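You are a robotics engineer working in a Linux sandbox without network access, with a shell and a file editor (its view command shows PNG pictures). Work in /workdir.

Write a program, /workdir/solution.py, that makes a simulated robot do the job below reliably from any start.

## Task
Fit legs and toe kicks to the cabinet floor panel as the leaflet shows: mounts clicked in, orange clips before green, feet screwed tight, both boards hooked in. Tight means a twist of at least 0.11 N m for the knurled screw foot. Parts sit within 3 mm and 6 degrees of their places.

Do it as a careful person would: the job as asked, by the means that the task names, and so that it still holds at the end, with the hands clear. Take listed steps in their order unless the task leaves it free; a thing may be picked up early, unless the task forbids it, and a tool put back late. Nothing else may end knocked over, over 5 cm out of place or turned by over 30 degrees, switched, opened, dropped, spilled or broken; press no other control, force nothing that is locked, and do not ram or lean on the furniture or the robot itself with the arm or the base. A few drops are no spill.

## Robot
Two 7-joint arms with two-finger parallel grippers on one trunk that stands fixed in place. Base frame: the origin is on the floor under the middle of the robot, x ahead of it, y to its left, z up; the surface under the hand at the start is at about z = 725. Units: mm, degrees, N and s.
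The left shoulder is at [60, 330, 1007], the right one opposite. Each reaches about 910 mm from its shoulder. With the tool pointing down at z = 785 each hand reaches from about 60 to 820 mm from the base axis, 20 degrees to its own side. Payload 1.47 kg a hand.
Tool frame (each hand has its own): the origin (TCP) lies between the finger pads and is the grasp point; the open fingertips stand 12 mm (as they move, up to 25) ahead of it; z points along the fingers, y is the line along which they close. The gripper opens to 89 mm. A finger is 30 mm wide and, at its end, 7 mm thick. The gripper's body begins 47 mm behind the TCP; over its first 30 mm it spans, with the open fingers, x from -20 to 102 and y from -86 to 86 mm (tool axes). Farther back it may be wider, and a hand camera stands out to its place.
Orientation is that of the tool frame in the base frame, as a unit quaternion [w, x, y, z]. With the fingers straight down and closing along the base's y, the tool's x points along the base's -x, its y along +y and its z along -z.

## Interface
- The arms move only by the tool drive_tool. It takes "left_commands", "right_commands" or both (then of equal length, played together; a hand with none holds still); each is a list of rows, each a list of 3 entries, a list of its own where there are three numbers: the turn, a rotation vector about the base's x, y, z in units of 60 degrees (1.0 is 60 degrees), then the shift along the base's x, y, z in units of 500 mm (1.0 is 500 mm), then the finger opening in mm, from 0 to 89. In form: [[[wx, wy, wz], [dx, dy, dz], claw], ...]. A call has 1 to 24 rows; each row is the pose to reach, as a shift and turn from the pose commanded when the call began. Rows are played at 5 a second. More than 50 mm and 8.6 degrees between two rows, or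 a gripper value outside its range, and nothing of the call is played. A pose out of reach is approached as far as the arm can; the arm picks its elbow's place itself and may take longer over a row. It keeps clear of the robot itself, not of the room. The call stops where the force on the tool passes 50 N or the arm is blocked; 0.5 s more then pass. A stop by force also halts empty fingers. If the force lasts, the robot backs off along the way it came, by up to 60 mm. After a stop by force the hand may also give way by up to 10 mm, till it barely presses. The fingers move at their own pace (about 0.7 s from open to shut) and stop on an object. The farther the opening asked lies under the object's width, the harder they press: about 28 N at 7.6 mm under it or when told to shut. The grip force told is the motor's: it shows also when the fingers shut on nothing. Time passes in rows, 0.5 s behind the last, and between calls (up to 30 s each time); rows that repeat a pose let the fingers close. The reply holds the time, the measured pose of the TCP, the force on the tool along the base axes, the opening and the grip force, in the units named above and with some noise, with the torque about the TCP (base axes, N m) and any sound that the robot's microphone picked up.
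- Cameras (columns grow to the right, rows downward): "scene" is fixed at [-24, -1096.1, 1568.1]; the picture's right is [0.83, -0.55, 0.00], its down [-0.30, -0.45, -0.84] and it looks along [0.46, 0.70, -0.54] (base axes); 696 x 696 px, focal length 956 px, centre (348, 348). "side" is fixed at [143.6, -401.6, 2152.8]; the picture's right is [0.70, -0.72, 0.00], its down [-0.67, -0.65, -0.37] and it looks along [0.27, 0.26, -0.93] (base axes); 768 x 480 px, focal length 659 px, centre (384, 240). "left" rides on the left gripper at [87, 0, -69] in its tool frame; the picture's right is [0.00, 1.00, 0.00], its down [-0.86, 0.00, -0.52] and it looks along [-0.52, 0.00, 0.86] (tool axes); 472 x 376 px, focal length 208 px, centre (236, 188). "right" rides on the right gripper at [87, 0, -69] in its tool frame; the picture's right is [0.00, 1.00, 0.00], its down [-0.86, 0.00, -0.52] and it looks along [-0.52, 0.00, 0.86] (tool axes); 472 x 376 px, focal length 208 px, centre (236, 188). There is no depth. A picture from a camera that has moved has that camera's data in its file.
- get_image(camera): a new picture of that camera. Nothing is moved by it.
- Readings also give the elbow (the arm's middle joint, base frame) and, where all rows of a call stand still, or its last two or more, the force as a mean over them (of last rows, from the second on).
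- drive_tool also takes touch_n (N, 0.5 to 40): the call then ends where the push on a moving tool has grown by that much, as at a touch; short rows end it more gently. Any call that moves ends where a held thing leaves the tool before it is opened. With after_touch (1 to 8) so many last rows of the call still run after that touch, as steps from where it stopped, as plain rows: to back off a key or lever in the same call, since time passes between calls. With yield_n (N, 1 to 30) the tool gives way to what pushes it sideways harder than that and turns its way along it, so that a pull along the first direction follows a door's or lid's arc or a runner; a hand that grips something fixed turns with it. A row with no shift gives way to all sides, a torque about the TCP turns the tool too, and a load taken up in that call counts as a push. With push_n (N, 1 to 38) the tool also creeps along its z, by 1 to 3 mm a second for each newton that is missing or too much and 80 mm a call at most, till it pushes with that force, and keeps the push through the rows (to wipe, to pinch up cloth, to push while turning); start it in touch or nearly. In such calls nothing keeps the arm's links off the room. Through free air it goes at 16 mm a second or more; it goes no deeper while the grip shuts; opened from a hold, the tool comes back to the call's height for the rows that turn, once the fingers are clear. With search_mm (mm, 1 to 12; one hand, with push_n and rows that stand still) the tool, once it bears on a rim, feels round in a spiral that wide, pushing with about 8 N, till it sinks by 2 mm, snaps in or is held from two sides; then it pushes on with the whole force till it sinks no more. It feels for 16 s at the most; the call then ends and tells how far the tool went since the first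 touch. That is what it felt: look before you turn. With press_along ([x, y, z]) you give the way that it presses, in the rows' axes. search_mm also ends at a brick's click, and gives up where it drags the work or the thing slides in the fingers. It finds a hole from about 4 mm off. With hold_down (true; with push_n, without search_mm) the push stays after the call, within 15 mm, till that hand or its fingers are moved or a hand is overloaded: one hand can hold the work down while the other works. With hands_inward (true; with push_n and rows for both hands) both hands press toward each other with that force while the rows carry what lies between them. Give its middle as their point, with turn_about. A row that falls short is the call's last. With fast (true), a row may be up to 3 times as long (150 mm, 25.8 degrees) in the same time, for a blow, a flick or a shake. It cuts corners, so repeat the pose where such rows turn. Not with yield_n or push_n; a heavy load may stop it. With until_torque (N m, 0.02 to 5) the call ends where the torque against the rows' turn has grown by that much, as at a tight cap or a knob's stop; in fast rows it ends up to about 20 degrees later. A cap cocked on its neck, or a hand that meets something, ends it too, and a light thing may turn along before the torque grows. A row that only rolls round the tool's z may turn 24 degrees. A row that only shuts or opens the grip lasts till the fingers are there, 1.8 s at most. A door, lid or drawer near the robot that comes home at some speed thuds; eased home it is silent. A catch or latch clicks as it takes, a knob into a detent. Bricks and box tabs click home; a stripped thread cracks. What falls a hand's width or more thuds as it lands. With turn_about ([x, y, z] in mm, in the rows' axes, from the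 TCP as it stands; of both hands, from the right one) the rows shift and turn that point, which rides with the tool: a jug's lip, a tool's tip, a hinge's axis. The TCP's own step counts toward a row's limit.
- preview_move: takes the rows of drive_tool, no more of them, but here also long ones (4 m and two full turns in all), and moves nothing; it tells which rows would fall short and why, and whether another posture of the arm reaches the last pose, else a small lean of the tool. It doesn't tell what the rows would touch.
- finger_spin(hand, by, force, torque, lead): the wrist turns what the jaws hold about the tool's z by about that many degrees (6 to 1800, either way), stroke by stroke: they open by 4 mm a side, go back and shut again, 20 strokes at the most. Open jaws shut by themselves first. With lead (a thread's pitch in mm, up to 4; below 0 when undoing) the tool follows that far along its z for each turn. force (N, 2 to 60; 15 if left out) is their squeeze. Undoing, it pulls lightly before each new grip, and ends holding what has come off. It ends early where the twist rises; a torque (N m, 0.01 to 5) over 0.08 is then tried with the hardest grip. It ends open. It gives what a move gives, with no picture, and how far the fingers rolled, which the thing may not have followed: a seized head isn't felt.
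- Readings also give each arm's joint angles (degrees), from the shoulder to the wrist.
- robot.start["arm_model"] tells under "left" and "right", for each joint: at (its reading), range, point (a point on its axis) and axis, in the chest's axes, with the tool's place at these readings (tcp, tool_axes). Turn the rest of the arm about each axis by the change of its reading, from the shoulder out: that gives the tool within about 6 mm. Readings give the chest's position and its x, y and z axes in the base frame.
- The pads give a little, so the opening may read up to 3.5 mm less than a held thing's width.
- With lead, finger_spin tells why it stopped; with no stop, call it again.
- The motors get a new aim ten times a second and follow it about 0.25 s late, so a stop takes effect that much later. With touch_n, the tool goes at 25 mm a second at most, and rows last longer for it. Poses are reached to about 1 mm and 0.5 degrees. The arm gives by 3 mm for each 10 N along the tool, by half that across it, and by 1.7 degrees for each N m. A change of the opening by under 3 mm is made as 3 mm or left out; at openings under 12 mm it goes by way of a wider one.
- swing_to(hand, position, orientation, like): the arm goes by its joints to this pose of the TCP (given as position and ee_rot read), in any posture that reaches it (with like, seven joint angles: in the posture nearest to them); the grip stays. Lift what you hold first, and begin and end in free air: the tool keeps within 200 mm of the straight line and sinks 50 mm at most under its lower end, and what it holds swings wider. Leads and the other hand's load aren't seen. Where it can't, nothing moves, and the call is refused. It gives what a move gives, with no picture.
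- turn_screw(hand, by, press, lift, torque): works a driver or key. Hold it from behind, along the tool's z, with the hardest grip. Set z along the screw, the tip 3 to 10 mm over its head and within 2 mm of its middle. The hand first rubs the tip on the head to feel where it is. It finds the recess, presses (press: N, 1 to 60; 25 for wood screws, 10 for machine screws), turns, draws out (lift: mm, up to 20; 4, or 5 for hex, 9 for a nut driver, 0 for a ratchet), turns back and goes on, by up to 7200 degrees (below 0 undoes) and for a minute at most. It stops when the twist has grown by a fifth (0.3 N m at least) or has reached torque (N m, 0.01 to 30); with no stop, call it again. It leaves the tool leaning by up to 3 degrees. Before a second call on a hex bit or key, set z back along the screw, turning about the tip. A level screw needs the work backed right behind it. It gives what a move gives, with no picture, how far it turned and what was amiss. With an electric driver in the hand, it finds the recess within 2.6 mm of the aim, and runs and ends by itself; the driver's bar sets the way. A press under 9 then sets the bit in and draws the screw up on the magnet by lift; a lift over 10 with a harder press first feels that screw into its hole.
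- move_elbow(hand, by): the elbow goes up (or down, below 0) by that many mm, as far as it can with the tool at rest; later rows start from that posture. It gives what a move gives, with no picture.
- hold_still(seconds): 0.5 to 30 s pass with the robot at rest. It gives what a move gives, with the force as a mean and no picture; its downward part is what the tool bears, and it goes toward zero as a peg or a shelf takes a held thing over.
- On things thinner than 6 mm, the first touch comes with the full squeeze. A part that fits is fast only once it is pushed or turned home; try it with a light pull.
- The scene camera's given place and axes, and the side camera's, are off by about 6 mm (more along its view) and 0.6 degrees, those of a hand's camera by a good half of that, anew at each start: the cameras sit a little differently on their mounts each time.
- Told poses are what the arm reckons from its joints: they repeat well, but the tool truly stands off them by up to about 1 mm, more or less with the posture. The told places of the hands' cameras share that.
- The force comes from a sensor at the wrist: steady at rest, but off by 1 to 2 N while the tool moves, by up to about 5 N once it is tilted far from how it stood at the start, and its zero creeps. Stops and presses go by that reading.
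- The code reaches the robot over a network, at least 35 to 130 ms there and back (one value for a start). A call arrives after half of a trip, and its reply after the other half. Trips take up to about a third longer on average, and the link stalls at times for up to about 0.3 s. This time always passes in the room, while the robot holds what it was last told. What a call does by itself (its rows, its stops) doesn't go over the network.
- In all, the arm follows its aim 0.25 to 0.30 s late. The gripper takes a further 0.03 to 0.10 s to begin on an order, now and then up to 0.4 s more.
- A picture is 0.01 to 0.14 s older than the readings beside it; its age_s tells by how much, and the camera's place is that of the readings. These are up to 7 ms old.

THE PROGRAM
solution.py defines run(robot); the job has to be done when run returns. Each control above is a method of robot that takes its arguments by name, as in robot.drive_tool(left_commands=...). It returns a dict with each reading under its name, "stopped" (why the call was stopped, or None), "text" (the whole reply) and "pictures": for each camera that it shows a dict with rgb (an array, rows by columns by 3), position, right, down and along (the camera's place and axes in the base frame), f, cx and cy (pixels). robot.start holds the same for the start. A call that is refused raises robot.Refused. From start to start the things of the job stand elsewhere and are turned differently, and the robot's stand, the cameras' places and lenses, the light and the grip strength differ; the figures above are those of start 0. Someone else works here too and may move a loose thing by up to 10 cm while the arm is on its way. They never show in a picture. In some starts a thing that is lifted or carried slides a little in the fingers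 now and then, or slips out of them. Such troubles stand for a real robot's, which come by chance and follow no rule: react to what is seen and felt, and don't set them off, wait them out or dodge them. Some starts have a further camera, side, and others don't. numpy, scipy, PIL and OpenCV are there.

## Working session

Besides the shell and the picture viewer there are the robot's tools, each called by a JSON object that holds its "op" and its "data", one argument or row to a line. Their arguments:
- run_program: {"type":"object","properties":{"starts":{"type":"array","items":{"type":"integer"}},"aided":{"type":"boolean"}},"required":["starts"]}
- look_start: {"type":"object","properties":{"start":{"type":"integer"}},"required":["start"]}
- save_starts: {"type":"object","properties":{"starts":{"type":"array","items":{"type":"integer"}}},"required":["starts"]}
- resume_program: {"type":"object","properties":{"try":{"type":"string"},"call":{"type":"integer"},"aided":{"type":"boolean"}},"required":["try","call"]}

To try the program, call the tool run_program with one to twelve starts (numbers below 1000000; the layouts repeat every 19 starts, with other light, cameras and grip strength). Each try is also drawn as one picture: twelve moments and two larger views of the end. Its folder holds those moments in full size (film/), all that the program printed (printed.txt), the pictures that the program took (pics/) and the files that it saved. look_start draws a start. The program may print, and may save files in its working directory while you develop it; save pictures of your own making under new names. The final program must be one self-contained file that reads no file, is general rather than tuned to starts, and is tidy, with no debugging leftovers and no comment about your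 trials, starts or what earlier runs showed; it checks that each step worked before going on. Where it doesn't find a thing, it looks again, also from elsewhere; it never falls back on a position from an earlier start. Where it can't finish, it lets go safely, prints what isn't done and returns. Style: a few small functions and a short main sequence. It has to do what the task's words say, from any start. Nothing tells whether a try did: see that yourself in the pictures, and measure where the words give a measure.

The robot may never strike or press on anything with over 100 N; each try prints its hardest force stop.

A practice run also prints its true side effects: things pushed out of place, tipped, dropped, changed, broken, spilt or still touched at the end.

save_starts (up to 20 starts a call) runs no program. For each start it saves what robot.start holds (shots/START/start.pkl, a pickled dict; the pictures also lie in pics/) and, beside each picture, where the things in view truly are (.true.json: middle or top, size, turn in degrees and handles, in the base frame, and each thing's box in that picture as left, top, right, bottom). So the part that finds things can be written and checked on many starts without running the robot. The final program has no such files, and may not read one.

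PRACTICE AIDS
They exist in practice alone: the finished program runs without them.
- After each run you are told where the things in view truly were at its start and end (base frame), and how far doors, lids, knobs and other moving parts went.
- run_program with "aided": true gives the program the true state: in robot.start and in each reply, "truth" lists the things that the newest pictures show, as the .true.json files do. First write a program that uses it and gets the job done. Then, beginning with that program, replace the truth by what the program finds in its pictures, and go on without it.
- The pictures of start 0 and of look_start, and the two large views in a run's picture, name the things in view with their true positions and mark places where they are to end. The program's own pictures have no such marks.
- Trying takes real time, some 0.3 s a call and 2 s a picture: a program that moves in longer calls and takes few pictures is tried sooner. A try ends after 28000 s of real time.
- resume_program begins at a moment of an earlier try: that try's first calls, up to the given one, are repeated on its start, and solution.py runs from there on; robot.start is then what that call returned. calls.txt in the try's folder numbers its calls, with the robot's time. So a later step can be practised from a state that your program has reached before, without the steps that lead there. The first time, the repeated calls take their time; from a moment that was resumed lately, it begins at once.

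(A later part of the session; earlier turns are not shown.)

```bash
cd /workdir && sed -n 1,560p solution.py
```

```text
"""Fits mounts, legs, clips, feet and toe kicks to the cabinet floor panel. Units: mm, degrees, N."""
import contextlib
import itertools
from collections import Counter
from dataclasses import dataclass
from functools import cache

import cv2
import numpy as np
from numpy.linalg import inv, norm
from scipy.spatial.transform import Rotation

TABLE = 725
WAITING = TABLE + 275  # the height at which a hand waits
WRIST = 247  # from the TCP back to the wrist's bend
OPEN = 88


class Mishap(Exception):
    """A step went wrong, or something is not where it was seen."""


# ---------------------------------------------------------------- poses (4 x 4 matrices)

def rigid(shift=(0, 0, 0), turn=(0, 0, 0)):
    pose = np.eye(4)
    pose[:3, :3], pose[:3, 3] = cv2.Rodrigues(np.radians(np.array(turn, float)))[0], shift
    return pose


def at(x=0, y=0, z=0, yaw=0):
    return rigid((x, y, z), (0, 0, yaw))


def tool(yaw, tilt):
    """A hand that points down, with its camera toward yaw and its fingers swung that way by tilt."""
    return at(yaw=yaw) @ rigid(turn=(0, -tilt, 0)) @ np.diag([1, -1, -1, 1])


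def raised(pose, height):
    return at(z=height) @ pose


def apply(pose, points):
    """The points as moved by a pose, or by each of a stack of poses."""
    if pose.ndim > 2:
        return points @ pose[:, :3, :3].transpose(0, 2, 1) + pose[:, None, :3, 3]
    return points @ pose[:3, :3].T + pose[:3, 3]


def carried(pose, edges):
    """Like apply(), for rows of a point and a tangent."""
    return np.c_[apply(pose, edges[:, :3]), edges[:, 3:] @ pose[:3, :3].T]


def turn_of(pose):
    return Rotation.from_matrix(pose[:3, :3]).as_rotvec(degrees=True)


def heading(vector):
    return np.degrees(np.arctan2(vector[1], vector[0]))


def lean(pose):
    return np.degrees(np.arccos(np.clip(pose[2, 2], -1, 1)))


def apart(a, b):
    return norm(a[:2, 3] - b[:2, 3])


def part_way(start, goal, share):
    """The pose that lies that share of the way from start to goal."""
    step = inv(start) @ goal
    return start @ rigid(share * step[:3, 3], share * turn_of(step))


# ---------------------------------------------------------------- shapes

def box(x, y, z):
    """A solid row: middle, half size, 0. Each argument is a width about zero or a (low, high) pair."""
    low, high = np.array([(-s / 2, s / 2) if np.isscalar(s) else sorted(s) for s in (x, y, z)]).T
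    return [[*(low + high) / 2, *(high - low) / 2, 0]]


def drum(radius, z, x=0, y=0):
    """A solid row like that of box(), for an upright cylinder."""
    return [[x, y, np.mean(z), radius, radius, (z[1] - z[0]) / 2, 1]]


def ring(outer, inner, z):
    return [row for s in (-.5, .5) for row in
            box((s * inner, s * outer), outer, z) + box(inner, (s * inner, s * outer), z)]


class Shape:
    """Boxes and drums in one piece, with points and tangents along its edges. It repeats every period degrees."""

    def __init__(self, solids, spacing=3., period=360):
        self.solids, self.period = np.array(solids, float), period
        self.middles, self.halves, self.round = self.solids[:, :3], self.solids[:, 3:6], self.solids[:, 6] > 0
        self.low, self.high = (self.middles - self.halves).min(0), (self.middles + self.halves).max(0)
        self.edges = np.vstack([self.solid_edges(row, spacing) for row in self.solids])

    def solid_edges(self, row, spacing):
        middle, half, rows = row[:3], row[3:6], []
        if row[6]:
            a = np.linspace(0, 2 * np.pi, int(2 * np.pi * half[0] / spacing) + 4, endpoint=False)
            out, tangent = np.c_[np.cos(a), np.sin(a), 0 * a], np.c_[-np.sin(a), np.cos(a), 0 * a]
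            rows = [np.c_[middle + out * half[0] + [0, 0, s * half[2]], tangent, out] for s in (-1, 1)]
        else:
            for axis, s, t in itertools.product(range(3), (-1, 1), (-1, 1)):
                tangent, u, v = np.roll(np.eye(3), -axis, 0)
                count = int(round(2 * half[axis] / spacing))
                steps = ((np.arange(count) + .5) / max(count, 1) * 2 - 1)[:, None]
                points = middle + (s * u + t * v + steps * tangent) * half
                rows.append(np.c_[points, np.tile([*tangent, *u], (count, 1))])
        rows = np.vstack(rows)
        u, v = rows[:, 6:] * .1, np.cross(rows[:, 3:6], rows[:, 6:]) * .1
        filled = sum(self.contains(rows[:, :3] + s * u + t * v) for s in (-1, 1) for t in (-1, 1))
        return rows[filled == 1, :6]

    @cache
    def skin(self, spacing):
        """Points all over the faces."""
        points = []
        for middle, half, is_drum in zip(self.middles, self.halves, self.round):
            axes = [np.linspace(-1, 1, int(2 * h / spacing) + 2) for h in half]
            grid = np.stack(np.meshgrid(*axes), -1).reshape(-1, 3)
            grid = grid[np.abs(grid).max(1) == 1]
            if is_drum:
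                grid[:, :2] /= np.maximum(norm(grid[:, :2], axis=1), 1)[:, None]
            points.append(middle + half * grid)
        return np.vstack(points)

    def contains(self, points):
        d = np.abs(points[:, None] - self.middles) / self.halves
        return ((d.max(2) < 1) & ~(self.round & (np.hypot(d[..., 0], d[..., 1]) > 1))).any(1)

    def hides(self, eye, points):
        """Which points lie behind this body for the eye; both in the body's frame."""
        start, ray = (eye - self.middles) / (self.halves - .2), (points - eye)[:, None] / (self.halves - .2) + 1e-9
        near, far = -start / ray - 1 / np.abs(ray), -start / ray + 1 / np.abs(ray)
        a, b = (ray[..., :2] ** 2).sum(2), (ray * start)[..., :2].sum(2)
        root = np.sqrt(np.maximum(b * b - a * ((start[:, :2] ** 2).sum(1) - 1), 0))
        near[:, self.round, 0] = ((-b - root) / a)[:, self.round]
        far[:, self.round, 0] = ((root - b) / a)[:, self.round]
        return (np.maximum(near.max(2), 0) < np.minimum(far.min(2), 1)).any(1)


def panel_solids():
    solids = box(260, 300, (0, 12))
    for y in ((-150, -115.3), (-64.7, 64.7), (115.3, 150)):
        solids += box(260, y, (12, 18))
    for x, y in itertools.product(((-130, -95.3), (-44.7, 44.7), (95.3, 130)), ((-115.3, -64.7), (64.7, 115.3))):
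        solids += box(x, y, (12, 18))
    return solids + box((-96.7, -73), 89.6, (18, 18.2))


def board_solids(length, pins):
    return box(length, 12, (0, 100)) + [row for x in pins for row in
                                        box((x - 9, x + 9), (6, 22), (58, 72)) + drum(3, (27.5, 58), x, 16)]


def finger_reach(opening):
    """How far the fingertips stand ahead of the TCP."""
    return -29.9 + np.sqrt(55 ** 2 - (opening / 2 - 9) ** 2)


@cache
def gripper(opening):
    tip, gap = finger_reach(opening), opening / 2
    solids = box(44, 100, (-77, -47)) + box(80, 124, (-150, -70))
    for s in (-1, 1):
        for width, thickness, z in (30, 8, (tip - 18, tip)), (30, 14, (tip - 38, tip - 18)), \
                                   (32, 28, (tip - 52, tip - 36)), (36, 42, (-100, tip - 50)):
            solids += box(width, (s * gap, s * (gap + thickness)), z)
    return Shape(solids, 1000)


@cache
def hand_skin(opening):
    """Points all over the gripper, its camera and the wrist, whose joint hangs low when the hand is tilted."""
    rest = (box((78, 118), 36, (-100, -55)) + box((40, 100), 30, (-130, -90)) + box((-62, -35), 44, (-118, -72))
            + drum(52, (-290, -150)))
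    joint = Shape(drum(126, (-400, -222)) + drum(101, (-222, -197)), 1000).skin(20)
    return np.r_[gripper(opening).skin(10), Shape(rest, 1000).skin(14), joint[joint[:, 0] < -40]]


CLIP = Shape(ring(40, 30.6, (0, 14)) + box((20, 32.35), 24.4, (0, 14)) + box((39.65, 44.6), 24.4, (0, 14))
             + box((32.35, 39.65), (5.2, 12.2), (0, 14)) + box((32.35, 39.65), (-12.2, -5.2), (0, 14)), 2.5)
KINDS = {  # shape and colour
    'long board': (Shape(board_solids(296, (-90, 90)), 5), 'white'),
    'short board': (Shape(board_solids(243, (-76.5, 63.5)), 5), 'white'),
    'leg': (Shape(box(30, 30, (0, 75)) + drum(7.8, (75, 94.4)), period=90), 'white'),
    'mount': (Shape(box(50, 50, (0, 6)) + box(40, 40, (6, 8)) + ring(40, 30.8, (8, 30)), period=90), 'black'),
    'foot': (Shape(drum(15, (0, 24)) + drum(24.4, (24, 36)) + drum(10, (-.2, 0)), 2, period=0), 'black'),
    'orange clip': (CLIP, 'orange'),
    'green clip': (CLIP, 'green'),
    'panel': (Shape(panel_solids(), 8), 'wood'),
    'stand': (Shape(box(80, (6.5, 27.5), (0, 20)) + box(80, (-27.5, -6.5), (0, 20)), 4, period=180), 'wood'),
    'leaflet': (Shape(box((0, .5), 428, (0, 320)), 20), 'white'),
    'next bay': (Shape(box(600, (0, 150), (0, 75)), 1000), None),
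}


@dataclass(eq=False)
class Body:
    """A thing and where it is. The kind of a gripper is its opening."""
    kind: object
    pose: np.ndarray

    @property
    def shape(self):
        return KINDS[self.kind][0] if self.kind in KINDS else gripper(self.kind)

    @property
    def middle(self):
        return apply(self.pose, (self.shape.low + self.shape.high) / 2)

    @property
    def edges(self):
        return carried(self.pose, self.shape.edges)

    @property
    def astray(self):
        """Whether a loose part leans, or lies on something."""
        return lean(self.pose) > 1 or self.pose[2, 3] > TABLE + 8

    def skin(self, spacing):
        return apply(self.pose, self.shape.skin(spacing))

    def hides(self, eye, points):
        rays, back, radius = points - eye, inv(self.pose), norm(self.shape.high - self.shape.low) / 2
        near = norm(np.cross(rays, self.middle - eye), axis=1) < norm(rays, axis=1) * radius
        if near.any():
            near[near] = self.shape.hides(apply(back, eye), apply(back, points[near]))
        return near


class Relief:
    """The height of these bodies over a millimetre grid, each widened by a margin."""

    def __init__(self, bodies, margin):
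        points, self.heights = np.vstack([body.skin(2) for body in bodies]), np.full((1100, 1700), TABLE, 'f4')
        np.maximum.at(self.heights.ravel(), self.cells(points), points[:, 2].astype('f4'))
        self.heights = cv2.dilate(self.heights, cv2.getStructuringElement(cv2.MORPH_ELLIPSE, (2 * margin + 1,) * 2))
        self.margin = margin

    def cells(self, points):
        return np.clip(points[..., :2] + [-149.5, 850.5], 0, [1099, 1699]).astype(int) @ [1700, 1]

    def under(self, points, shifts=np.zeros(2)):
        """The heights under the points, for each of the shifts (x, y)."""
        return self.heights.take(self.cells(points) + shifts.round().astype(int)[..., None, :] @ [1700, 1], mode='clip')

    def clear(self, pose, points):
        """Whether the points can come straight down to that pose."""
        points = apply(pose, points)
        heights = self.under(points)
        return (points[:, 2] > heights + (self.margin - 2) * (heights > TABLE) - .01).all()


def without(bodies, *some):
    return [body for body in bodies if body not in some]


# ---------------------------------------------------------------- the leaflet's steps

@dataclass(eq=False)
class Slot:
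    """Where a part goes on the panel, and the heights over that seat at which it meets the rims that take it."""
    kind: str
    seat: np.ndarray
    rims: tuple
    host: str


CORNERS = [(70, -90), (-70, -90), (70, 90), (-70, 90)]
SLOTS = [*(Slot('mount', at(x, y, 12), (6,), 'panel') for x, y in CORNERS),
         *(Slot('leg', at(x, y, 20), (22,), 'mount') for x, y in CORNERS),
         *(Slot('orange clip', at(-70, y, 42, 180), (53,), 'leg') for y in (90, -90)),
         Slot('green clip', at(70, -90, 42, -90), (53,), 'leg'),
         Slot('green clip', at(-70, -90, 56, -90), (39,), 'leg'),
         *(Slot('foot', at(x, -y, 107), (8,), 'leg') for x, y in CORNERS),
         Slot('long board', at(-122, 0, 18, -90), (10.5,), 'orange clip'),
         Slot('short board', at(6.8, -142, 18), (24.5, 10.5), 'green clip')]
THREAD, PITCH, TIGHT = 12, 2, .17  # of a foot: its way down, its way for each turn, and the twist aimed at (N m)


# ---------------------------------------------------------------- seeing

def camera_of(picture):
    axes = np.transpose([picture[name] for name in ('right', 'down', 'along')])
    return rigid(picture['position'], Rotation.from_matrix(axes).as_rotvec(degrees=True))


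class View:
    """A hand's picture, the pose of its camera, and the bodies known to stand in it."""

    def __init__(self, picture, hand):
        self.light = (picture['rgb'].astype('f4') / 255) ** 2.2 + .002
        self.grey = np.median(self.light[..., 1])
        self.focal, self.centre = picture['f'], np.array([picture['cx'], picture['cy']]) - .5
        self.hand, self.camera = hand, hand.pose @ hand.camera
        self.screens = [Body(int(hand.read('opening')), hand.pose)]

    def pixels(self, points):
        """Of points in the camera's frame."""
        return self.focal * points[..., :2] / np.maximum(points[..., 2:], 1) + self.centre

    def sample(self, pixels):
        light = cv2.remap(self.light, pixels.astype('f4'), None, cv2.INTER_CUBIC, borderMode=cv2.BORDER_REPLICATE)
        return np.maximum(light, .002)

    def light_at(self, points):
        return self.sample(self.pixels(apply(inv(self.camera), points)))

    def cast(self):
        """The camera's tint, from how it shows the grey of the open fingers."""
        fingers = Shape(box(20, (46, 52), (-15, 8)) + box(20, (-52, -46), (-15, 8)), 1000).skin(3)
        light = self.light_at(apply(self.screens[0].pose, fingers)[None])[0]
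        return np.log(np.median(light / light[:, 1:2], 0) / [1.06, 1, .92])

    def shows(self, colour, light):
        """Where the light is of that colour. The camera's tint fades where the picture is washed out."""
        red, green, blue = np.moveaxis(np.log(light / self.grey) - self.hand.cast * (1 - .8 * light[..., 1:2]), -1, 0)
        plain = np.maximum(np.abs(red - blue), np.abs(red - green))
        return {'black': (plain < .4) & (green < -.3), 'white': (plain < .3) & (green > -.5),
                'orange': (red - green > .5) & (red - blue > 1), 'green': (green - red > .25) & (green - blue > .15),
                'wood': ((red - blue > .1) | (light[..., 1] > .9)) & (green > .3)}[colour]

    def sees(self, points, bodies=()):
        pixels = self.pixels(apply(inv(self.camera), points))
        seen = (np.abs(pixels - self.centre) < self.centre - 3).all(1)
        for body in [*self.screens, *bodies]:
            seen[seen] = ~body.hides(self.camera[:3, 3], points[seen])
        return seen

    def profiles(self, edges, relative, radius):
        """For edges at a pose in the camera's frame: their pixels, their normals, and at half-pixel steps along
        each normal the contrast of the picture's edges, and how far beside that step they lie."""
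        pixels = self.pixels(apply(relative, edges[:, :3]))
        along = self.pixels(apply(relative, edges[:, :3] + .1 * edges[:, 3:])) - pixels
        along /= norm(along, axis=1)[:, None] + 1e-9
        normals, steps = along[:, ::-1] * [1, -1], np.arange(-radius - 1, radius + 1.1, .5)
        across = steps[:, None] * normals[:, None]
        light = sum(self.sample((pixels + k * along)[:, None] + across) for k in (-1, 0, 1)) / 3
        contrast = 100 * norm(light[:, 2:] - light[:, :-2], axis=2) / light.mean((1, 2))[:, None] ** .7
        left, middle, right = contrast[:, :-2], contrast[:, 1:-1], contrast[:, 2:]
        beside = (left - right) / np.minimum(4 * (left + right - 2 * middle), -1e-6)
        return pixels, normals, middle * (middle >= left) * (middle > right), beside

    def match(self, edges, relative, radius):
        """The picture's nearest strong edge across each model edge: normal, offset along it, and if there is one."""
        pixels, normals, peaks, beside = self.profiles(edges, relative, radius)
        steps = np.arange(-radius, radius + .1, .5)
        peaks = peaks * np.exp(-(steps / radius) ** 2)
        best = np.arange(len(edges)), peaks.argmax(1)
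        return normals, (pixels * normals).sum(1) + steps[best[1]] + beside[best], peaks[best] > 6


def adjust(sightings, relative, spread, radii):
    """The parameters x, near zero within their spread, that lay each (view, edges) true at relative(x, view)."""
    spread = np.array(spread, float)
    free, x = np.diag(spread)[spread > 0], np.zeros(len(spread))
    for radius in radii:
        matches = [view.match(edges, relative(x, view), radius) for view, edges in sightings]

        def misses(x):
            return np.concatenate([
                ((view.pixels(apply(relative(x, view), edges[:, :3])) * normals).sum(1) - offsets)[found]
                for (view, edges), (normals, offsets, found) in zip(sightings, matches)])
        miss, step, drift = misses(x), np.zeros(len(free)), x[spread > 0] / spread[spread > 0]
        slopes = np.transpose([(misses(x + 1e-4 * axis) - miss) / 1e-4 for axis in free])
        for _ in range(5):
            weighted = slopes.T / (1 + ((miss + slopes @ step) / max(.3, radius / 4)) ** 2)
            step = -np.linalg.solve(weighted @ slopes + np.eye(len(free)), weighted @ miss + drift)
        x = x + step @ free
    return x


def grain(light):
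    """The direction of a picture's edges (doubled angle), each counting up to one."""
    gx, gy = (cv2.Sobel(light ** .3, -1, k, 1 - k, scale=5) for k in (1, 0))
    xx, yy, xy = (cv2.transform(product, np.ones((1, 3))) for product in (gx * gx, gy * gy, gx * gy))
    return np.dstack([xx - yy, 2 * xy]) / (xx + yy + 1)[..., None]


def grain_of(tangents):
    """What grain() gives for edges that run that way."""
    return np.stack([tangents[..., 1] ** 2 - tangents[..., 0] ** 2, -2 * tangents[..., 0] * tangents[..., 1]], -1)


def plan_view(views, bodies, colour, grid):
    """What the views agree on over a level grid of points: the grain, and that colour."""
    total, count, coarse = 0, .5, grid[::4, ::4]
    for view in views:
        seen = view.sees(coarse.reshape(-1, 3), bodies).reshape(coarse.shape[:2]).astype('f4')
        seen = cv2.resize(cv2.erode(seen, np.ones((2, 2))), grid.shape[1::-1])[..., None]
        light = view.light_at(grid)
        total, count = total + seen * np.dstack([grain(light), view.shows(colour, light)]), count + seen
    return cv2.GaussianBlur(total / count, (0, 0), .7)


# ---------------------------------------------------------------- finding things

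def rim(body):
    """The edges by which a body is known from above."""
    edges = body.edges
    if body.kind == 'leaflet':
        return edges[body.shape.edges[:, 0] < .1]
    return edges[(edges[:, 2] - edges[:, 2].min() > .7 * np.ptp(edges[:, 2])) & (np.abs(edges[:, 5]) < .5)]


def face(body):
    """Points of a body that show its colour from above."""
    if body.kind == 'leaflet':
        return apply(body.pose, body.shape.edges[:, :3] * [0, .98, 1])
    points = body.skin(3)
    points = points[points[:, 2] > np.percentile(points[:, 2], 97) - 1]
    return points[::1 + len(points) // 300]


def sightings(edges, views, bodies):
    found = [(view, edges[view.sees(edges[:, :3], bodies)]) for view in views]
    return [(view, seen) for view, seen in found if len(seen) > 8]


def offset(edges, views, bodies, frame, spread, radii):
    """The shift and turn that lays these edges on the pictures; spread is the doubt about them in that frame."""
    def moved(x):
        return frame @ rigid(x[:3], x[3:]) @ inv(frame)
    seen = sightings(edges, views, bodies)
    return moved(adjust(seen, lambda x, view: inv(view.camera) @ moved(x), spread, radii)) if seen else np.eye(4)


def refined(body, views, bodies, radii=(4, 3, 2, 2)):
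    """A copy of a resting body, moved to where the pictures show it."""
    spread = 5, 5, 2 * ('board' in body.kind and len(views) > 1), 0, 0, 5
    return Body(body.kind, offset(rim(body), views, [*bodies, body], at(*body.middle), spread, radii) @ body.pose)


def outline(body, view):
    edges = body.edges
    return edges[view.sees(edges[:, :3], [body])]


def levelled(view, shift, point):
    """That shift, carried on along the line of sight till the point is back at its height, if that line is steep."""
    ray = apply(shift, point) - view.camera[:3, 3]
    return at(*ray * (point - apply(shift, point))[2] / ray[2]) @ shift if ray[2] < -.25 * norm(ray) else shift


def hits(view, edges):
    """Which of these edges the picture shows right there."""
    normals, places, found = view.match(edges, inv(view.camera), 2)
    return found & (np.abs((view.pixels(apply(inv(view.camera), edges[:, :3])) * normals).sum(1) - places) < .9)


def tint(colour, points, views, bodies):
    """The share of these points that show that colour."""
    shown = np.concatenate([view.shows(colour, view.light_at(points[None]))[0, view.sees(points, bodies)]
                            for view in views])
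    return shown.sum() / (1 + len(shown))


def evidence(body, views, bodies):
    """How well the pictures bear out a body's rim, along and across, and its colour; nan if too little shows."""
    edges, shown, along = rim(body), [], []
    found = sightings(edges, views, [*bodies, body])
    for view, seen in found:
        shown += list(hits(view, seen))
        along += list(np.abs(seen[:, 3:] @ edges[0, 3:]) > .7)
    shown, along = np.array(shown, bool), np.array(along, bool)
    if len(shown) < .3 * len(edges) or min(sum(along), sum(~along)) < 6:
        return np.full(3, np.nan)
    colour = 2 * tint(KINDS[body.kind][1], face(body), [view for view, _ in found], bodies)
    return np.array([*(sum(shown[way]) / (3 + sum(way)) for way in (along, ~along)), colour])


def traced(edges, view):
    """Those of these edges that the picture shows, laid exactly on it."""
    edges = carried(inv(view.camera), edges)
    normals, places, found = view.match(edges, np.eye(4), 2)
    misses = places - (view.pixels(edges[:, :3]) * normals).sum(1)
    edges[:, :2] += normals * (misses * edges[:, 2] / view.focal)[:, None]
    return carried(view.camera, edges[found])


def slide(view, edges, frame, depth):
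    """How a held part with these edges has slid down, by up to depth, and turned about y of that frame."""
    radius = max(50, norm(edges[:, :3] - frame[:3, 3], axis=1).max())
    x, z, turn = np.mgrid[-4:5:2, -int(depth):3, -25:26].reshape(3, -1) * [[1], [1], [50 / radius]]
    x, z, turn = np.array([x, z, turn])[:, np.abs(x) < 1 + np.abs(turn) / 3]
    moves, size = np.tile(np.eye(4), (len(x), 1, 1)), np.hypot(z, turn)
    moves[:, :3, :3] = Rotation.from_euler('y', turn[:, None], degrees=True).as_matrix()
    moves[:, 0, 3], moves[:, 2, 3] = x, z
    moves = frame @ moves @ inv(frame)
    pixels, ahead = (view.pixels(apply(inv(view.camera) @ moves, edges[:, :3] + k * edges[:, 3:])) for k in (0, 1))
    lengths = norm(ahead - pixels, axis=2)
    seen = cv2.remap(cv2.GaussianBlur(grain(view.light), (0, 0), .7), pixels.astype('f4'), None, cv2.INTER_LINEAR)
    agreement = (seen * grain_of((ahead - pixels) / lengths[..., None])).sum(2)
    scores = np.average(agreement * np.minimum(lengths / lengths[size.argmin()], 1), 1, lengths[size.argmin()])
    odds = 1 - .1 * (size > 0) - np.abs(turn) / 100 - np.abs(z) / 300
    return moves[np.argmax(scores * odds)]


def candidates(model, views, bodies, centre, reach, count, yaws=None):
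    """Copies of a body that rests over the origin, moved to where its rim and colour suit the pictures best."""
    edges, tinted = rim(model), face(model)
    points = np.r_[edges[:, :3], tinted]
    radius, (heights, level) = norm(points[:, :2], axis=1).max(), np.unique(points[:, 2].round(), return_inverse=True)
    pitch = 2 if radius < 100 else 4
    pad = int(radius / pitch) + 2
    spans = np.array(reach) // pitch + pad
    xs, ys = np.meshgrid(*[middle + pitch * np.arange(-span, span + 1.) for middle, span in zip(centre, spans)])
    tall = [body for body in bodies if 'board' in body.kind]
    field = np.dstack([plan_view(views, tall, KINDS[model.kind][1], np.dstack([xs, ys, 0 * xs + z])) for z in heights])
    best, turn = -1, 0
    for yaw in np.arange(*(yaws or (0, model.shape.period + .1)), np.degrees(1.5 * pitch / radius)):
        column, row = (apply(at(yaw=yaw), points)[:, :2] / pitch + pad).round().astype(int).T
        grains = grain_of(apply(at(yaw=yaw), edges[:, 3:]))
        template = np.zeros((2 * pad + 1, 2 * pad + 1, len(heights), 3), 'f4')
        np.add.at(template, (row, column, level), np.r_[np.c_[grains, np.zeros(len(edges))] / len(edges),
                                                        np.tile([0, 0, .4 / len(tinted)], (len(tinted), 1))])
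        score = cv2.matchTemplate(field, template.reshape(*template.shape[:2], -1), cv2.TM_CCORR)
        best, turn = np.maximum(best, score), np.where(score > best, yaw, turn)
    for body in bodies:
        cells = ((body.skin(2)[:, 1::-1] - [ys[pad, 0], xs[0, pad]]) / pitch).round().astype(int)
        best[tuple(cells[((cells >= 0) & (cells < best.shape)).all(1)].T)] = -1
    for _ in range(count):
        row, column = np.unravel_index(best.argmax(), best.shape)
        cv2.circle(best, (int(column), int(row)), 20 // pitch, -1, -1)
        for flip in {0, 180 * (model.shape.period == 360 and not yaws)}:
            yield Body(model.kind, at(xs[0, column + pad], ys[row + pad, 0], 0, turn[row, column] + flip) @ model.pose)


def overlap(a, b):
    return b.shape.contains(apply(inv(b.pose), np.r_[a.skin(8), [a.middle]])).any() or norm(a.middle - b.middle) < 25


def merit(body, views, bodies):
    """The weakest part of the evidence; a round rim counts as one. Black brackets tell a board's kind and side."""
    along, across, colour = np.nan_to_num(evidence(body, views, bodies))
    score = min(colour, min(along, across) if body.shape.period else (along + across) / 2)
    if 'board' in body.kind:
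        brackets = apply(body.pose, body.shape.skin(3)[(body.shape.skin(3)[:, 1:] > [9, 71]).all(1)])
        score += .3 * tint('black', brackets, views, [*bodies, body]) - .1
    return score


def find(wanted, views, bodies, centre, reach, least, yaws=None):
    """Up to so many bodies of each kind, within reach (x, y) of that centre and clear of the known bodies."""
    trials = [refined(body, views, bodies) for kind, count in wanted.items()
              for body in candidates(Body(kind, at(z=TABLE)), views, bodies, centre, reach, count + 4, yaws)]
    found, scores = [], {body: merit(body, views, bodies) for body in trials}
    for body in sorted(trials, key=scores.get, reverse=True):
        needed = wanted[body.kind] > sum(other.kind == body.kind for other in found)
        if needed and scores[body] > least and not any(overlap(body, other) for other in [*bodies, *found]):
```

```bash
cd /workdir && sed -n 561,1080p solution.py
```

```text
            found.append(body)
    return found


def attitudes(kind):
    """Poses at all the leans and turns in which a dropped part can come to rest."""
    shape = KINDS[kind][0]
    step = min(12, 700 / norm(shape.high - shape.low))
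    for tilt in range(0, 1 if 'board' in kind else 91 if 'clip' in kind else 181, 10):
        turns = np.arange(0, shape.period or 1, 15 if tilt % 180 else step)
        for turn, yaw in itertools.product(turns, np.arange(0, 360 if tilt % 180 else 1, step)):
            yield at(yaw=yaw) @ rigid(turn=(0, tilt, 0)) @ at(yaw=turn)


def stray_candidates(kind, views, bodies, centre):
    """The poses in which a part that lies anyhow near that centre suits the pictures best, some at every lean."""
    shape, pitch = KINDS[kind][0], 4
    relief = Relief([body for body in bodies if body.kind not in ('leaflet', 'stand')], 2)
    middle, low = (shape.low + shape.high) / 2, np.array([*centre - 240, TABLE])
    grid = low + pitch * np.mgrid[:121, :121, :45].transpose(3, 2, 1, 0)
    field = np.array([plan_view(views, bodies, KINDS[kind][1], level) for level in grid], 'f4') * [1, 1, .5]
    field *= (grid[..., 2] > Relief(bodies, 2).under(grid[0]) + 2)[..., None]
    places, found = grid[0, 40:81, 40:81].reshape(-1, 3), []
    edges, inner = (points[::1 + len(points) // 150] for points in (shape.edges, shape.skin(8)))
    for pose in attitudes(kind):
        pose = pose @ at(*-middle)
        shown = carried(pose, edges[~shape.hides(1000 * pose[2, :3], edges[:, :3])])
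        points = apply(pose, inner) * [.85, .85, 1]
        heights = (relief.under(points + [*centre, 0], places[:, :2] - centre) - points[:, 2]).max(1)
        spots = np.c_[places[:, :2], heights]
        cells = [((a / pitch).round() @ [1, 121, 121 ** 2]).astype(int) for a in (spots - low, shown[:, :3])]
        weights = np.c_[grain_of(shown[:, 3:]), np.ones(len(shown))].astype('f4') / len(shown)
        met = field.reshape(-1, 3).take(cells[0][:, None] + cells[1], 0, mode='clip')
        scores = met.reshape(len(spots), -1) @ weights.ravel()
        found.append((scores.max(), at(*spots[scores.argmax()]) @ pose))
    chosen = []
    for _, pose in sorted(found, key=lambda entry: -entry[0]):
        wanted = len(chosen) < 24 or sum(abs(lean(other) - lean(pose)) < 5 for other in chosen) < 3
        if wanted and all(norm((pose - other)[:3, 2:] * [50, 1]) > 14 for other in chosen):
            chosen.append(pose)
    return chosen


def settled(body, views, bodies):
    """A copy of a body, shifted and turned every way to suit the pictures, and how well they bear it out."""
    for radii in (6, 5, 4), (3, 3, 2, 2):
        shift = offset(body.edges, views, [*bodies, body], at(*body.middle), (4, 4, 4, 9, 9, 9), radii)
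        body = Body(body.kind, shift @ body.pose)
    shown = [hit for view, seen in sightings(body.edges, views, [*bodies, body]) for hit in hits(view, seen)]
    return body, sum(shown) / (len(shown) + 100)


def best_fit(kind, poses, views, bodies):
    """Of the bodies settled from these poses, the one borne out best, and how well; an upright one is favoured.
    It must show its colour, rest on something, not be sunk into the panel (the first body), and not be known yet."""
    floor, supports, fits = Relief(bodies[:1], 1), Relief(bodies, 4), []
    for body, score in (settled(Body(kind, pose), views, bodies) for pose in poses):
        points = body.skin(6)
        core = body.middle + (points - body.middle) * [.8, .8, 1]
        rests = (core[:, 2] - floor.under(core)).min() > -5 and (points[:, 2] - supports.under(points)).min() < 8
        known = any(other.kind == kind and norm(other.middle - body.middle) < 12 for other in bodies)
        fits.append((body, score * (rests and not known and tint(KINDS[kind][1], points, views, bodies) > .25)))
    return max(fits, key=lambda fit: fit[1] + .03 * (lean(fit[0].pose) < 4))


# ---------------------------------------------------------------- one arm

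def paces(poses, step):
    """How many rows each pose lies from the one before it."""
    turns = Rotation.from_matrix((inv(poses[:-1]) @ poses[1:])[:, :3, :3]).magnitude()
    return np.maximum(norm(np.diff(poses[:, :3, 3], axis=0), axis=1) / step, np.degrees(turns) / 7.5)


class Hand:
    """An arm with its gripper and camera. Rows count from the pose last commanded, which is kept as aim."""

    def __init__(self, robot, side):
        self.robot, self.side, self.reply = robot, side, robot.start
        self.shoulder = np.add(robot.start['chest position'], robot.start['arm_model'][side]['point'][1])
        self.aim, self.opening, self.parked, self.heard = self.pose, OPEN, False, ''
        self.held, self.marks = None, None  # a body in the tool's frame, and in its own frame the edges that show
        self.camera, self.cast = None, None  # the camera's pose in the tool's frame, and its tint

    def read(self, name):
        return np.array(self.reply[f'{self.side}_{name}'])

    @property
    def pose(self):
        pose = at(*self.read('position'))
        pose[:3, :3] = Rotation.from_quat(np.roll(self.read('ee_rot'), -1)).as_matrix()
        return pose

    @property
    def skin(self):
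        return hand_skin(int(self.read('opening')) if self.held else self.opening)

    def bearing(self, pose):
        """The direction from the shoulder to the wrist, and how far the hand is twisted from it."""
        direction = heading(apply(pose, np.array([0, 0, -WRIST])) - self.shoulder)
        return direction, (heading(pose[:3, 1]) - direction + 270) % 360 - 180

    def stretch(self, pose):
        """The distance that upper arm and forearm have to span."""
        x, y, z = np.einsum('...i,...ij->j...', self.shoulder - pose[..., :3, 3], pose[..., :3, :3])
        return np.hypot(z + WRIST, np.hypot(x, y) - 76)

    def reaches(self, pose, limit=630):
        return 260 < self.stretch(pose) < limit and abs(self.bearing(pose)[1]) < 135

    def way(self, start, goal, shares):
        """The poses at these shares of the way. The wrist goes straight, and never twists through its stop."""
        spin = sum(self.bearing(goal)) - sum(self.bearing(start))
        first, last = start @ at(z=-WRIST), goal @ at(z=-WRIST)
        last[:3, :3] = at(yaw=-spin)[:3, :3] @ last[:3, :3]
        wrists = np.array([part_way(first, last, share) for share in shares])
        wrists[:, :3, :3] = [at(yaw=share * spin)[:3, :3] for share in shares] @ wrists[:, :3, :3]
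        return wrists @ at(z=WRIST)

    def between(self, start, goal, step=42):
        count = int(10 * paces(self.way(start, goal, np.linspace(0, 1, 11)), step).max()) + 1
        return list(self.way(start, goal, np.arange(1, count + 1) / count))

    def rows(self, poses):
        rows, turn = [], np.zeros(3)
        for pose in poses:
            short = turn_of(pose @ inv(self.aim))
            long = short * (1 - 360 / max(norm(short), 1))
            turn = min(short, long, key=lambda way: norm(way - turn) + (norm(short) < 1) * norm(way))
            rows.append([list(turn / 60), list((pose - self.aim)[:3, 3] / 500), float(self.opening)])
        return {f'{self.side}_commands': rows}

    def can_follow(self, poses):
        return 'would fall short' not in self.robot.preview_move(**self.rows(poses))['text']

    def drive(self, poses, **options):
        """Plays the poses. Tells whether they ran to their end."""
        self.parked = False
        poses = poses if 'fast' in options else self.between(self.aim, poses[0]) + poses[1:]
        for first in range(0, len(poses), 24):
            self.reply = self.robot.drive_tool(**self.rows(poses[first:first + 24]), **options)
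            self.aim = self.pose if self.reply['stopped'] or 'push_n' in options else poses[first:first + 24][-1]
            self.heard += self.reply.get('heard') or ''
            if self.held and self.read('opening') < 6:
                raise Mishap(f'a {self.held.kind} slipped out of the fingers')
            if self.reply['stopped']:
                return False
        return True

    def move(self, poses, **options):
        """Plays poses that lie in free air."""
        arrived, miss = self.drive(poses, **options), inv(self.aim) @ self.pose
        off = max(norm(miss[:3, 3]), 1.5 * norm(turn_of(miss)))
        self.aim = part_way(self.aim, self.pose, .35 if off < 1.5 else 1)
        if not arrived or off > 15:
            raise Mishap(f'the {self.side} hand was held up')

    def follow(self, poses, step):
        """Moves along closely set poses, by that step for each row."""
        poses = np.r_[[self.aim], poses]
        rows = np.r_[0, paces(poses, step).cumsum()]
        evenly = np.linspace(0, rows[-1], int(rows[-1]) + 2)[1:]
        places = np.interp(evenly, rows, range(len(poses))).clip(0, len(poses) - 1.001)
        self.move([part_way(poses[int(place)], poses[int(place) + 1], place % 1) for place in places])

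    def glide(self, goal, step=42):
        self.move(self.between(self.aim, goal, step))

    def lower(self, goal, force, step=5):
        """Goes slowly toward goal till it touches something. Tells how far above goal it ended."""
        self.drive(self.between(self.aim, goal, step), touch_n=force)
        return self.pose[2, 3] - goal[2, 3]

    def grip(self, opening):
        self.opening = opening
        self.drive([self.aim])

    def rest(self):
        self.reply = self.robot.hold_still(seconds=.5)

    def swing(self, pose, joints):
        turn = np.roll(Rotation.from_matrix(pose[:3, :3]).as_quat(), 1)
        self.reply = self.robot.swing_to(hand=self.side, position=pose[:3, 3].tolist(), orientation=turn.tolist(),
                                         like=list(joints))
        self.aim = self.pose

    def ease(self):
        """Lifts the hand a little by its joints, which ends any push that is left in the arm."""
        with contextlib.suppress(self.robot.Refused):
            self.swing(raised(self.pose, 4), self.read('joint angles'))

    def park(self):
        home = at(450, 1.4 * self.shoulder[1], WAITING) @ tool(0, 15)
        if self.aim[2, 3] < WAITING - 30:
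            self.glide(home)
        if not self.parked:
            self.swing(home, [0, 0, 0, 115, 0, 60, 0])
        self.parked = True

    def look(self):
        self.rest()
        picture = self.robot.get_image(camera=self.side)['pictures'][self.side]
        if self.camera is None:
            self.camera = inv(self.pose) @ camera_of(picture)
            self.cast = View(picture, self).cast()
        return View(picture, self)


# ---------------------------------------------------------------- the bench

class Bench:
    """Both hands, and all that is known to stand on the bench."""

    def __init__(self, robot):
        self.robot, self.hands = robot, [Hand(robot, 'left'), Hand(robot, 'right')]
        self.active, self.panel, self.fixtures, self.loose = self.hands[0], None, [], []
        self.filled = {}  # for each filled slot, its part's pose on the panel

    @property
    def work(self):
        return [self.panel, *(Body(slot.kind, self.panel.pose @ pose) for slot, pose in self.filled.items())]

    @property
    def bodies(self):
        return [*self.work, *self.fixtures, *self.loose]

    @property
    def ceiling(self):
        """The height above which only the leaflet is in the way."""
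        return max(TABLE + 105, *(body.skin(50)[:, 2].max() for body in self.work + self.loose)) + 22

    @property
    def missing(self):
        """How many parts of each kind are needed and not found."""
        needed = Counter(slot.kind for slot in SLOTS if slot not in self.filled)
        return needed - Counter(part.kind for part in self.loose)

    def use(self, hand):
        self.active = hand
        for other in without(self.hands, hand):
            other.park()

    def add(self, part):
        """Notes a part that has been found. A board stands in a stand."""
        self.loose.append(part)
        if 'board' in part.kind:
            self.fixtures.append(Body('stand', raised(part.pose, TABLE - part.pose[2, 3])))


def views_from(bench, hand, stations, height=TABLE + 255):
    """Pictures from high stations (x, y, yaw, tilt); one out of reach is shifted toward the shoulder, or from it."""
    bench.use(hand)
    views = []
    for x, y, yaw, tilt in stations:
        inward, shares = hand.shoulder[:2] - [x, y], sorted(np.arange(-20, 20) / 50, key=abs)
        poses = [at(*share * inward + [x, y], height) @ tool(yaw, tilt) for share in shares]
        for pose in list(filter(hand.reaches, poses))[::4]:
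            if hand.can_follow(hand.between(hand.aim, pose)[-24:]):
                hand.glide(pose)
                views.append(hand.look())
                break
    return views


def find_panel(bench):
    views = []
    for x, y, tilt in (520, 130, 20), (620, 260, 30), (420, 260, 10):
        for hand, sign in zip(bench.hands, (1, -1)):
            views += views_from(bench, hand, [(x, sign * y, 0, tilt)])
        for panel in find({'panel': 1}, views, [], (620, 0), (220, 350), .15, (-40, 40)):
            return panel, views
    raise Mishap('the panel was not found')


def calibrate(bench, views):
    """Finds, from pictures of the bare panel, its place and how each hand's camera sits."""
    panel, nudge = bench.panel, lambda x: rigid(x[:3], x[3:])

    def error(x, hand):
        return nudge(x[6 * bench.hands.index(hand):][:6])

    def moved(x):
        return panel.pose @ nudge(x[12:]) @ inv(panel.pose)
    x = adjust(sightings(rim(panel), views, [panel]), lambda x, view: inv(view.camera @ error(x, view.hand)) @ moved(x),
               [4, 4, 4, .4, .4, .4] * 2 + [10, 10, 0, 0, 0, 3], (8, 8, 6, 4, 3, 2, 2))
    panel.pose = moved(x) @ panel.pose
    for hand in bench.hands:
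        hand.camera = hand.camera @ error(x, hand)
    for view in views:
        view.camera = view.camera @ error(x, view.hand)


def tour(bench, stations):
    """Pictures by each hand over its own half of the bench; the stations count from the panel, for the left half."""
    x0, y0 = bench.panel.pose[:2, 3]
    return [view for hand, sign in zip(bench.hands, (1, -1)) for view in
            views_from(bench, hand, [(x0 + x, y0 + sign * y, sign * yaw, tilt) for x, y, yaw, tilt in stations])]


TOURS = [
    [(-190, 400, 0, 15), (-60, 400, 0, 20), (70, 400, 0, 30), (70, 150, 0, 30), (-60, 150, 0, 20), (-190, 150, 0, 15)],
    [(-150, 480, 0, 15), (40, 480, 0, 35), (40, 290, 0, 35), (-150, 290, 0, 15), (-150, 40, 0, 15), (40, 40, 0, 35)],
    [(-120, 330, 90, 10), (30, 330, 70, 20), (30, 220, -70, 20), (-120, 220, -90, 10)],
]


def find_missing(bench, views, family, least):
    wanted = {kind: count for kind, count in bench.missing.items() if family in kind}
    return find(wanted, views, bench.bodies, bench.panel.pose[:2, 3] + [50, -20], (290, 530), least)


def find_parts(bench, views):
    """The boards come first, and twice, as they hide the other parts and each other."""
    for family in 'board', 'board', 'leg', 'mount', 'foot', 'clip':
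        for part in find_missing(bench, views, family, .56):
            bench.add(part)


def find_fixtures(bench, views):
    (x, y), leaning = bench.panel.pose[:2, 3], Body('leaflet', rigid((0, 0, TABLE), (0, 30, 0)))
    leaflet = next(candidates(leaning, views, [], (x + 230, y), (130, 200), 1, (-20, 20)))
    bench.fixtures += find({'stand': 2}, views, bench.bodies, (x, y), (150, 500), .55)
    bench.fixtures += [refined(leaflet, views, bench.loose), Body('next bay', at(x, y + 505, TABLE))]


def find_more(bench, views, lost=()):
    """While parts are missing, takes further pictures, and then combs the bench from the likeliest places outward."""
    for stations in TOURS[1:]:
        if bench.missing:
            views += tour(bench, stations)
            find_parts(bench, views)
    places = bench.panel.pose[:2, 3] + np.mgrid[-130:161:145, -435:436:145].reshape(2, -1).T
    for guess in [*lost, *find_missing(bench, views, '', -1)]:
        for place in sorted([guess.middle[:2], *places], key=lambda place: norm(place - guess.middle[:2])):
            if bench.missing[guess.kind]:
                find_stray(bench, guess.kind, place)
    if bench.missing:
        raise LookupError(f'a {min(bench.missing)} is nowhere to be seen')


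def survey(bench):
    """Finds the panel and everything round it."""
    bench.loose, bench.fixtures = [], []
    for hand in bench.hands:
        hand.park()
    bench.panel, views = find_panel(bench)
    views += tour(bench, [(-40, 20, 50, 20), (-60, 20, -120, 0)]) + tour(bench, TOURS[0])
    calibrate(bench, views)
    find_parts(bench, views)
    find_fixtures(bench, views)
    find_more(bench, views)


def views_of_place(bench, place):
    """Pictures from all round a place on the bench."""
    hand = min(bench.hands, key=lambda hand: norm(hand.shoulder[:2] - place))
    stations = [(*place + beside, 0, 25) for beside in ((-150, -80), (-20, -80), (-80, 0), (-20, 80), (-150, 80))]
    return views_from(bench, hand, stations, bench.ceiling + 55)


def find_stray(bench, kind, place, again=True):
    """Looks for a part that has come down anyhow near this place. One that has dropped into a slot counts as fitted."""
    views, bodies = views_of_place(bench, place), bench.bodies
    if not views:
        return
    seats = {slot: bench.panel.pose @ slot.seat for slot in SLOTS if slot.kind == kind and slot not in bench.filled}
    near = [pose for pose in seats.values() if norm(pose[:2, 3] - place) < 100]
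    part, score = best_fit(kind, near + stray_candidates(kind, views, bodies, place), views, bodies)
    end_for_end = at(*part.shape.middles[0]) @ rigid(turn=(180, 0, 0)) @ at(*-part.shape.middles[0])
    part, score = best_fit(kind, [part.pose, part.pose @ end_for_end, part.pose @ at(yaw=180)], views, bodies)
    if again and score > .4 and norm(part.middle[:2] - place) > 60:
        return find_stray(bench, kind, part.middle[:2], again=False)
    if score < .58:
        return
    if lean(part.pose) < (12 if kind == 'foot' else 4):
        part = refined(Body(kind, at(*part.pose[:3, 3], heading(part.pose[:3, 0]))), views, bodies)
        for slot, seat in seats.items():
            if kind != 'mount' and norm((part.pose - seat)[:3, 3]) < 3:
                bench.filled[slot] = slot.seat
                return
    bench.add(part)


def find_panel_again(bench, views):
    near = candidates(Body('panel', at(z=TABLE)), views, [], bench.panel.pose[:2, 3], (120, 120), 1, (-45, 45))
    trials = [refined(panel, views, [], (8, 6, 4, 3, 2, 2)) for panel in (bench.panel, *near)]
    bench.panel.pose = max(trials, key=lambda panel: np.nansum(evidence(panel, views, [])[:2])).pose


def alike(a, b, distance):
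    return a.kind == b.kind and apart(a.pose, b.pose) < distance


def resurvey(bench):
    """Finds everything anew. A part that does not stand on the table is sought from where it was last seen outward."""
    views, before, fixtures = tour(bench, TOURS[0]), bench.loose, bench.fixtures
    find_panel_again(bench, views)
    bench.loose, bench.fixtures = [], []
    find_parts(bench, views)
    bench.loose = [new for new in bench.loose if any(alike(new, old, 130) for old in before)]
    find_fixtures(bench, views)
    bench.fixtures += [old for old in fixtures
                       if not any(overlap(old, new) or new.kind == old.kind != 'stand' for new in bench.bodies)]
    lost = [old for old in before if not any(alike(new, old, 15) for new in bench.loose)]
    for old in lost:
        if bench.missing[old.kind]:
            find_stray(bench, old.kind, old.middle[:2])
    find_more(bench, views, lost)


# ---------------------------------------------------------------- choosing a hand and a grasp

@dataclass(eq=False)
class Grasp:
    """The TCP's pose in a part's frame. Only a firm grasp serves for fitting the part."""
    pose: np.ndarray
    width: float
    tilt: float
    cost: float
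    firm: bool

    @property
    def opening(self):
        return int(self.width) + 10


SQUARE, ROUND = range(0, 360, 90), range(0, 360, 15)
CLIP_GRIPS = [((0, 180), 40, (0, 0), (3, 14), 0), ((0, 180), 40, (0, 0), (6, 14), .5),
              ((90, 270), 64.6, (12.3, 0), (3, 14), 1), ((90, 270), 64.6, (12.3, 0), (6, 14), 1.5),
              ((45, 225), 56.6, (-3, -3), (3, 14), 5), ((135, 315), 56.6, (-3, 3), (3, 14), 5)]
BOARD_GRIPS = [((0, 180), 12, (0, 0), (low, 100), cost) for low, cost in ((45, 0), (60, 1), (76, 2.5))]
GRIPS = {  # for an upright part: the hand's yaws, the width, the middle, the heights where the pads bear, the cost
    'mount': [(SQUARE, 40, (0, 0), (8.5, 30), 0), (range(45, 360, 90), 56.6, (0, 0), (8.5, 30), 5)],
    'leg': [(SQUARE, 30, (0, 0), (34, 60), 0), (SQUARE, 30, (0, 0), (50, 75), .7), (ROUND, 16, (0, 0), (77.5, 95), 3)],
    'foot': [(ROUND, 47, (0, 0), (21, 37), 0)],
    'orange clip': CLIP_GRIPS, 'green clip': CLIP_GRIPS, 'long board': BOARD_GRIPS, 'short board': BOARD_GRIPS,
}
CLIP_PINCHES = [((0, 180), 40, (0, 0, 7)), ((90, 270), 64.6, (12.3, 0, 7))]
PINCHES = {  # for a part that leans: the hand's yaws, the width and the middle
    'mount': [(SQUARE, 50, (0, 0, 8))],
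    'leg': [(SQUARE, 30, (0, 0, z)) for z in (20, 40, 60)],
    'foot': [(ROUND, 47, (0, 0, 29))],
    'orange clip': CLIP_PINCHES, 'green clip': CLIP_PINCHES, 'long board': [], 'short board': [],
}
RESTS = {'mount': (0, 101), 'leg': (0, 90), 'foot': (0, 68, 90)}  # the leans at which these parts come to rest


def grasp_pose(tilt, width, heights):
    """The pose at which the pads reach down to the lower height and bear evenly about the z axis."""
    pad = apply(tool(0, tilt), Shape(box(30, 1, np.array([-22, 0]) + finger_reach(width)), 1000).skin(1))
    lift = heights[0] - pad[:, 2].min()
    return at(-pad[pad[:, 2] + lift < heights[1], 0].mean(), 0, lift) @ tool(0, tilt)


def possible(kind, options):
    shape = KINDS[kind][0]
    return [grasp for grasp in options if not shape.contains(apply(grasp.pose, hand_skin(grasp.opening))).any()]


@cache
def grasps(kind):
    return possible(kind, (Grasp(at(*middle, yaw=yaw) @ grasp_pose(tilt, width, heights), width, tilt,
                                 cost + abs(tilt) / (40 if tilt > 0 else 10), cost < 3)
                           for yaws, width, middle, heights, cost in GRIPS[kind]
                           for yaw, tilt in itertools.product(yaws, range(-20, 61, 10))))


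@cache
def pinches(kind):
    return possible(kind, (Grasp(at(*middle, yaw) @ tool(0, tilt) @ at(z=-back), width, tilt, back / 8, False)
                           for yaws, width, middle in PINCHES[kind]
                           for yaw, tilt, back in itertools.product(yaws, range(-180, 180, 10), (4, 10, 16, 21))))


def strain(hand, pose, opening, lift, reliefs):
    """What it costs to take the hand down to this pose from that much higher; infinite if it cannot be done."""
    slant, tilt = abs(pose[2, 1]), heading([-pose[2, 2], pose[2, 0]])
    if slant > .6 or not -36 < tilt < 82:
        return np.inf
    stretch = max(hand.stretch(pose), hand.stretch(raised(pose, lift)))
    if stretch > 645 or not hand.reaches(pose, 645) or not reliefs[0].clear(pose, hand_skin(opening)):
        return np.inf
    narrow = not reliefs[1].clear(pose, hand_skin(opening))
    return (hand.bearing(pose)[1] / 130) ** 2 + max(0, stretch - 625) / 6 + 2 * narrow + 10 * slant ** 2


def holds(bench, pose, choices, reliefs):
    """The cost of each (hand, grasp) that can hold a part at this pose."""
    lift = bench.ceiling - pose[2, 3]
    costs = {(hand, grasp): strain(hand, pose @ grasp.pose, grasp.opening, lift, reliefs) for hand, grasp in choices}
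    return {choice: cost for choice, cost in costs.items() if cost < np.inf}


def reliefs_of(bodies):
    return Relief(bodies, 3), Relief(bodies, 8)


@dataclass(eq=False)
class Move:
    """A part carried to a goal: into its slot, with that turn about the seat, or else onto the table."""
    cost: float
    hand: Hand
    grasp: Grasp
    part: Body
    goal: np.ndarray
    turn: object = None


def spots(bench, bodies, skin, yaws):
    """Free places on the table, beside the panel, for a part with this skin."""
    relief, (x0, y0) = Relief(bodies, 22), bench.panel.pose[:2, 3]
    poses = [at(x0 + x, y0 + side * y, TABLE, yaw) for x in range(-130, 100, 55) for y in range(215, 400, 45)
             for side in (1, -1) for yaw in yaws]
    return [pose for pose in poses if relief.clear(pose, skin) and apply(pose, skin)[:, 0].min() > x0 - 175]


def pickups(bench, part, bodies):
    choices = itertools.product(bench.hands, (pinches if lean(part.pose) > 1 else grasps)(part.kind))
    costs = holds(bench, part.pose, choices, reliefs_of(without(bodies, part)))
    return {(hand, grasp): cost + grasp.cost for (hand, grasp), cost in costs.items()}
```

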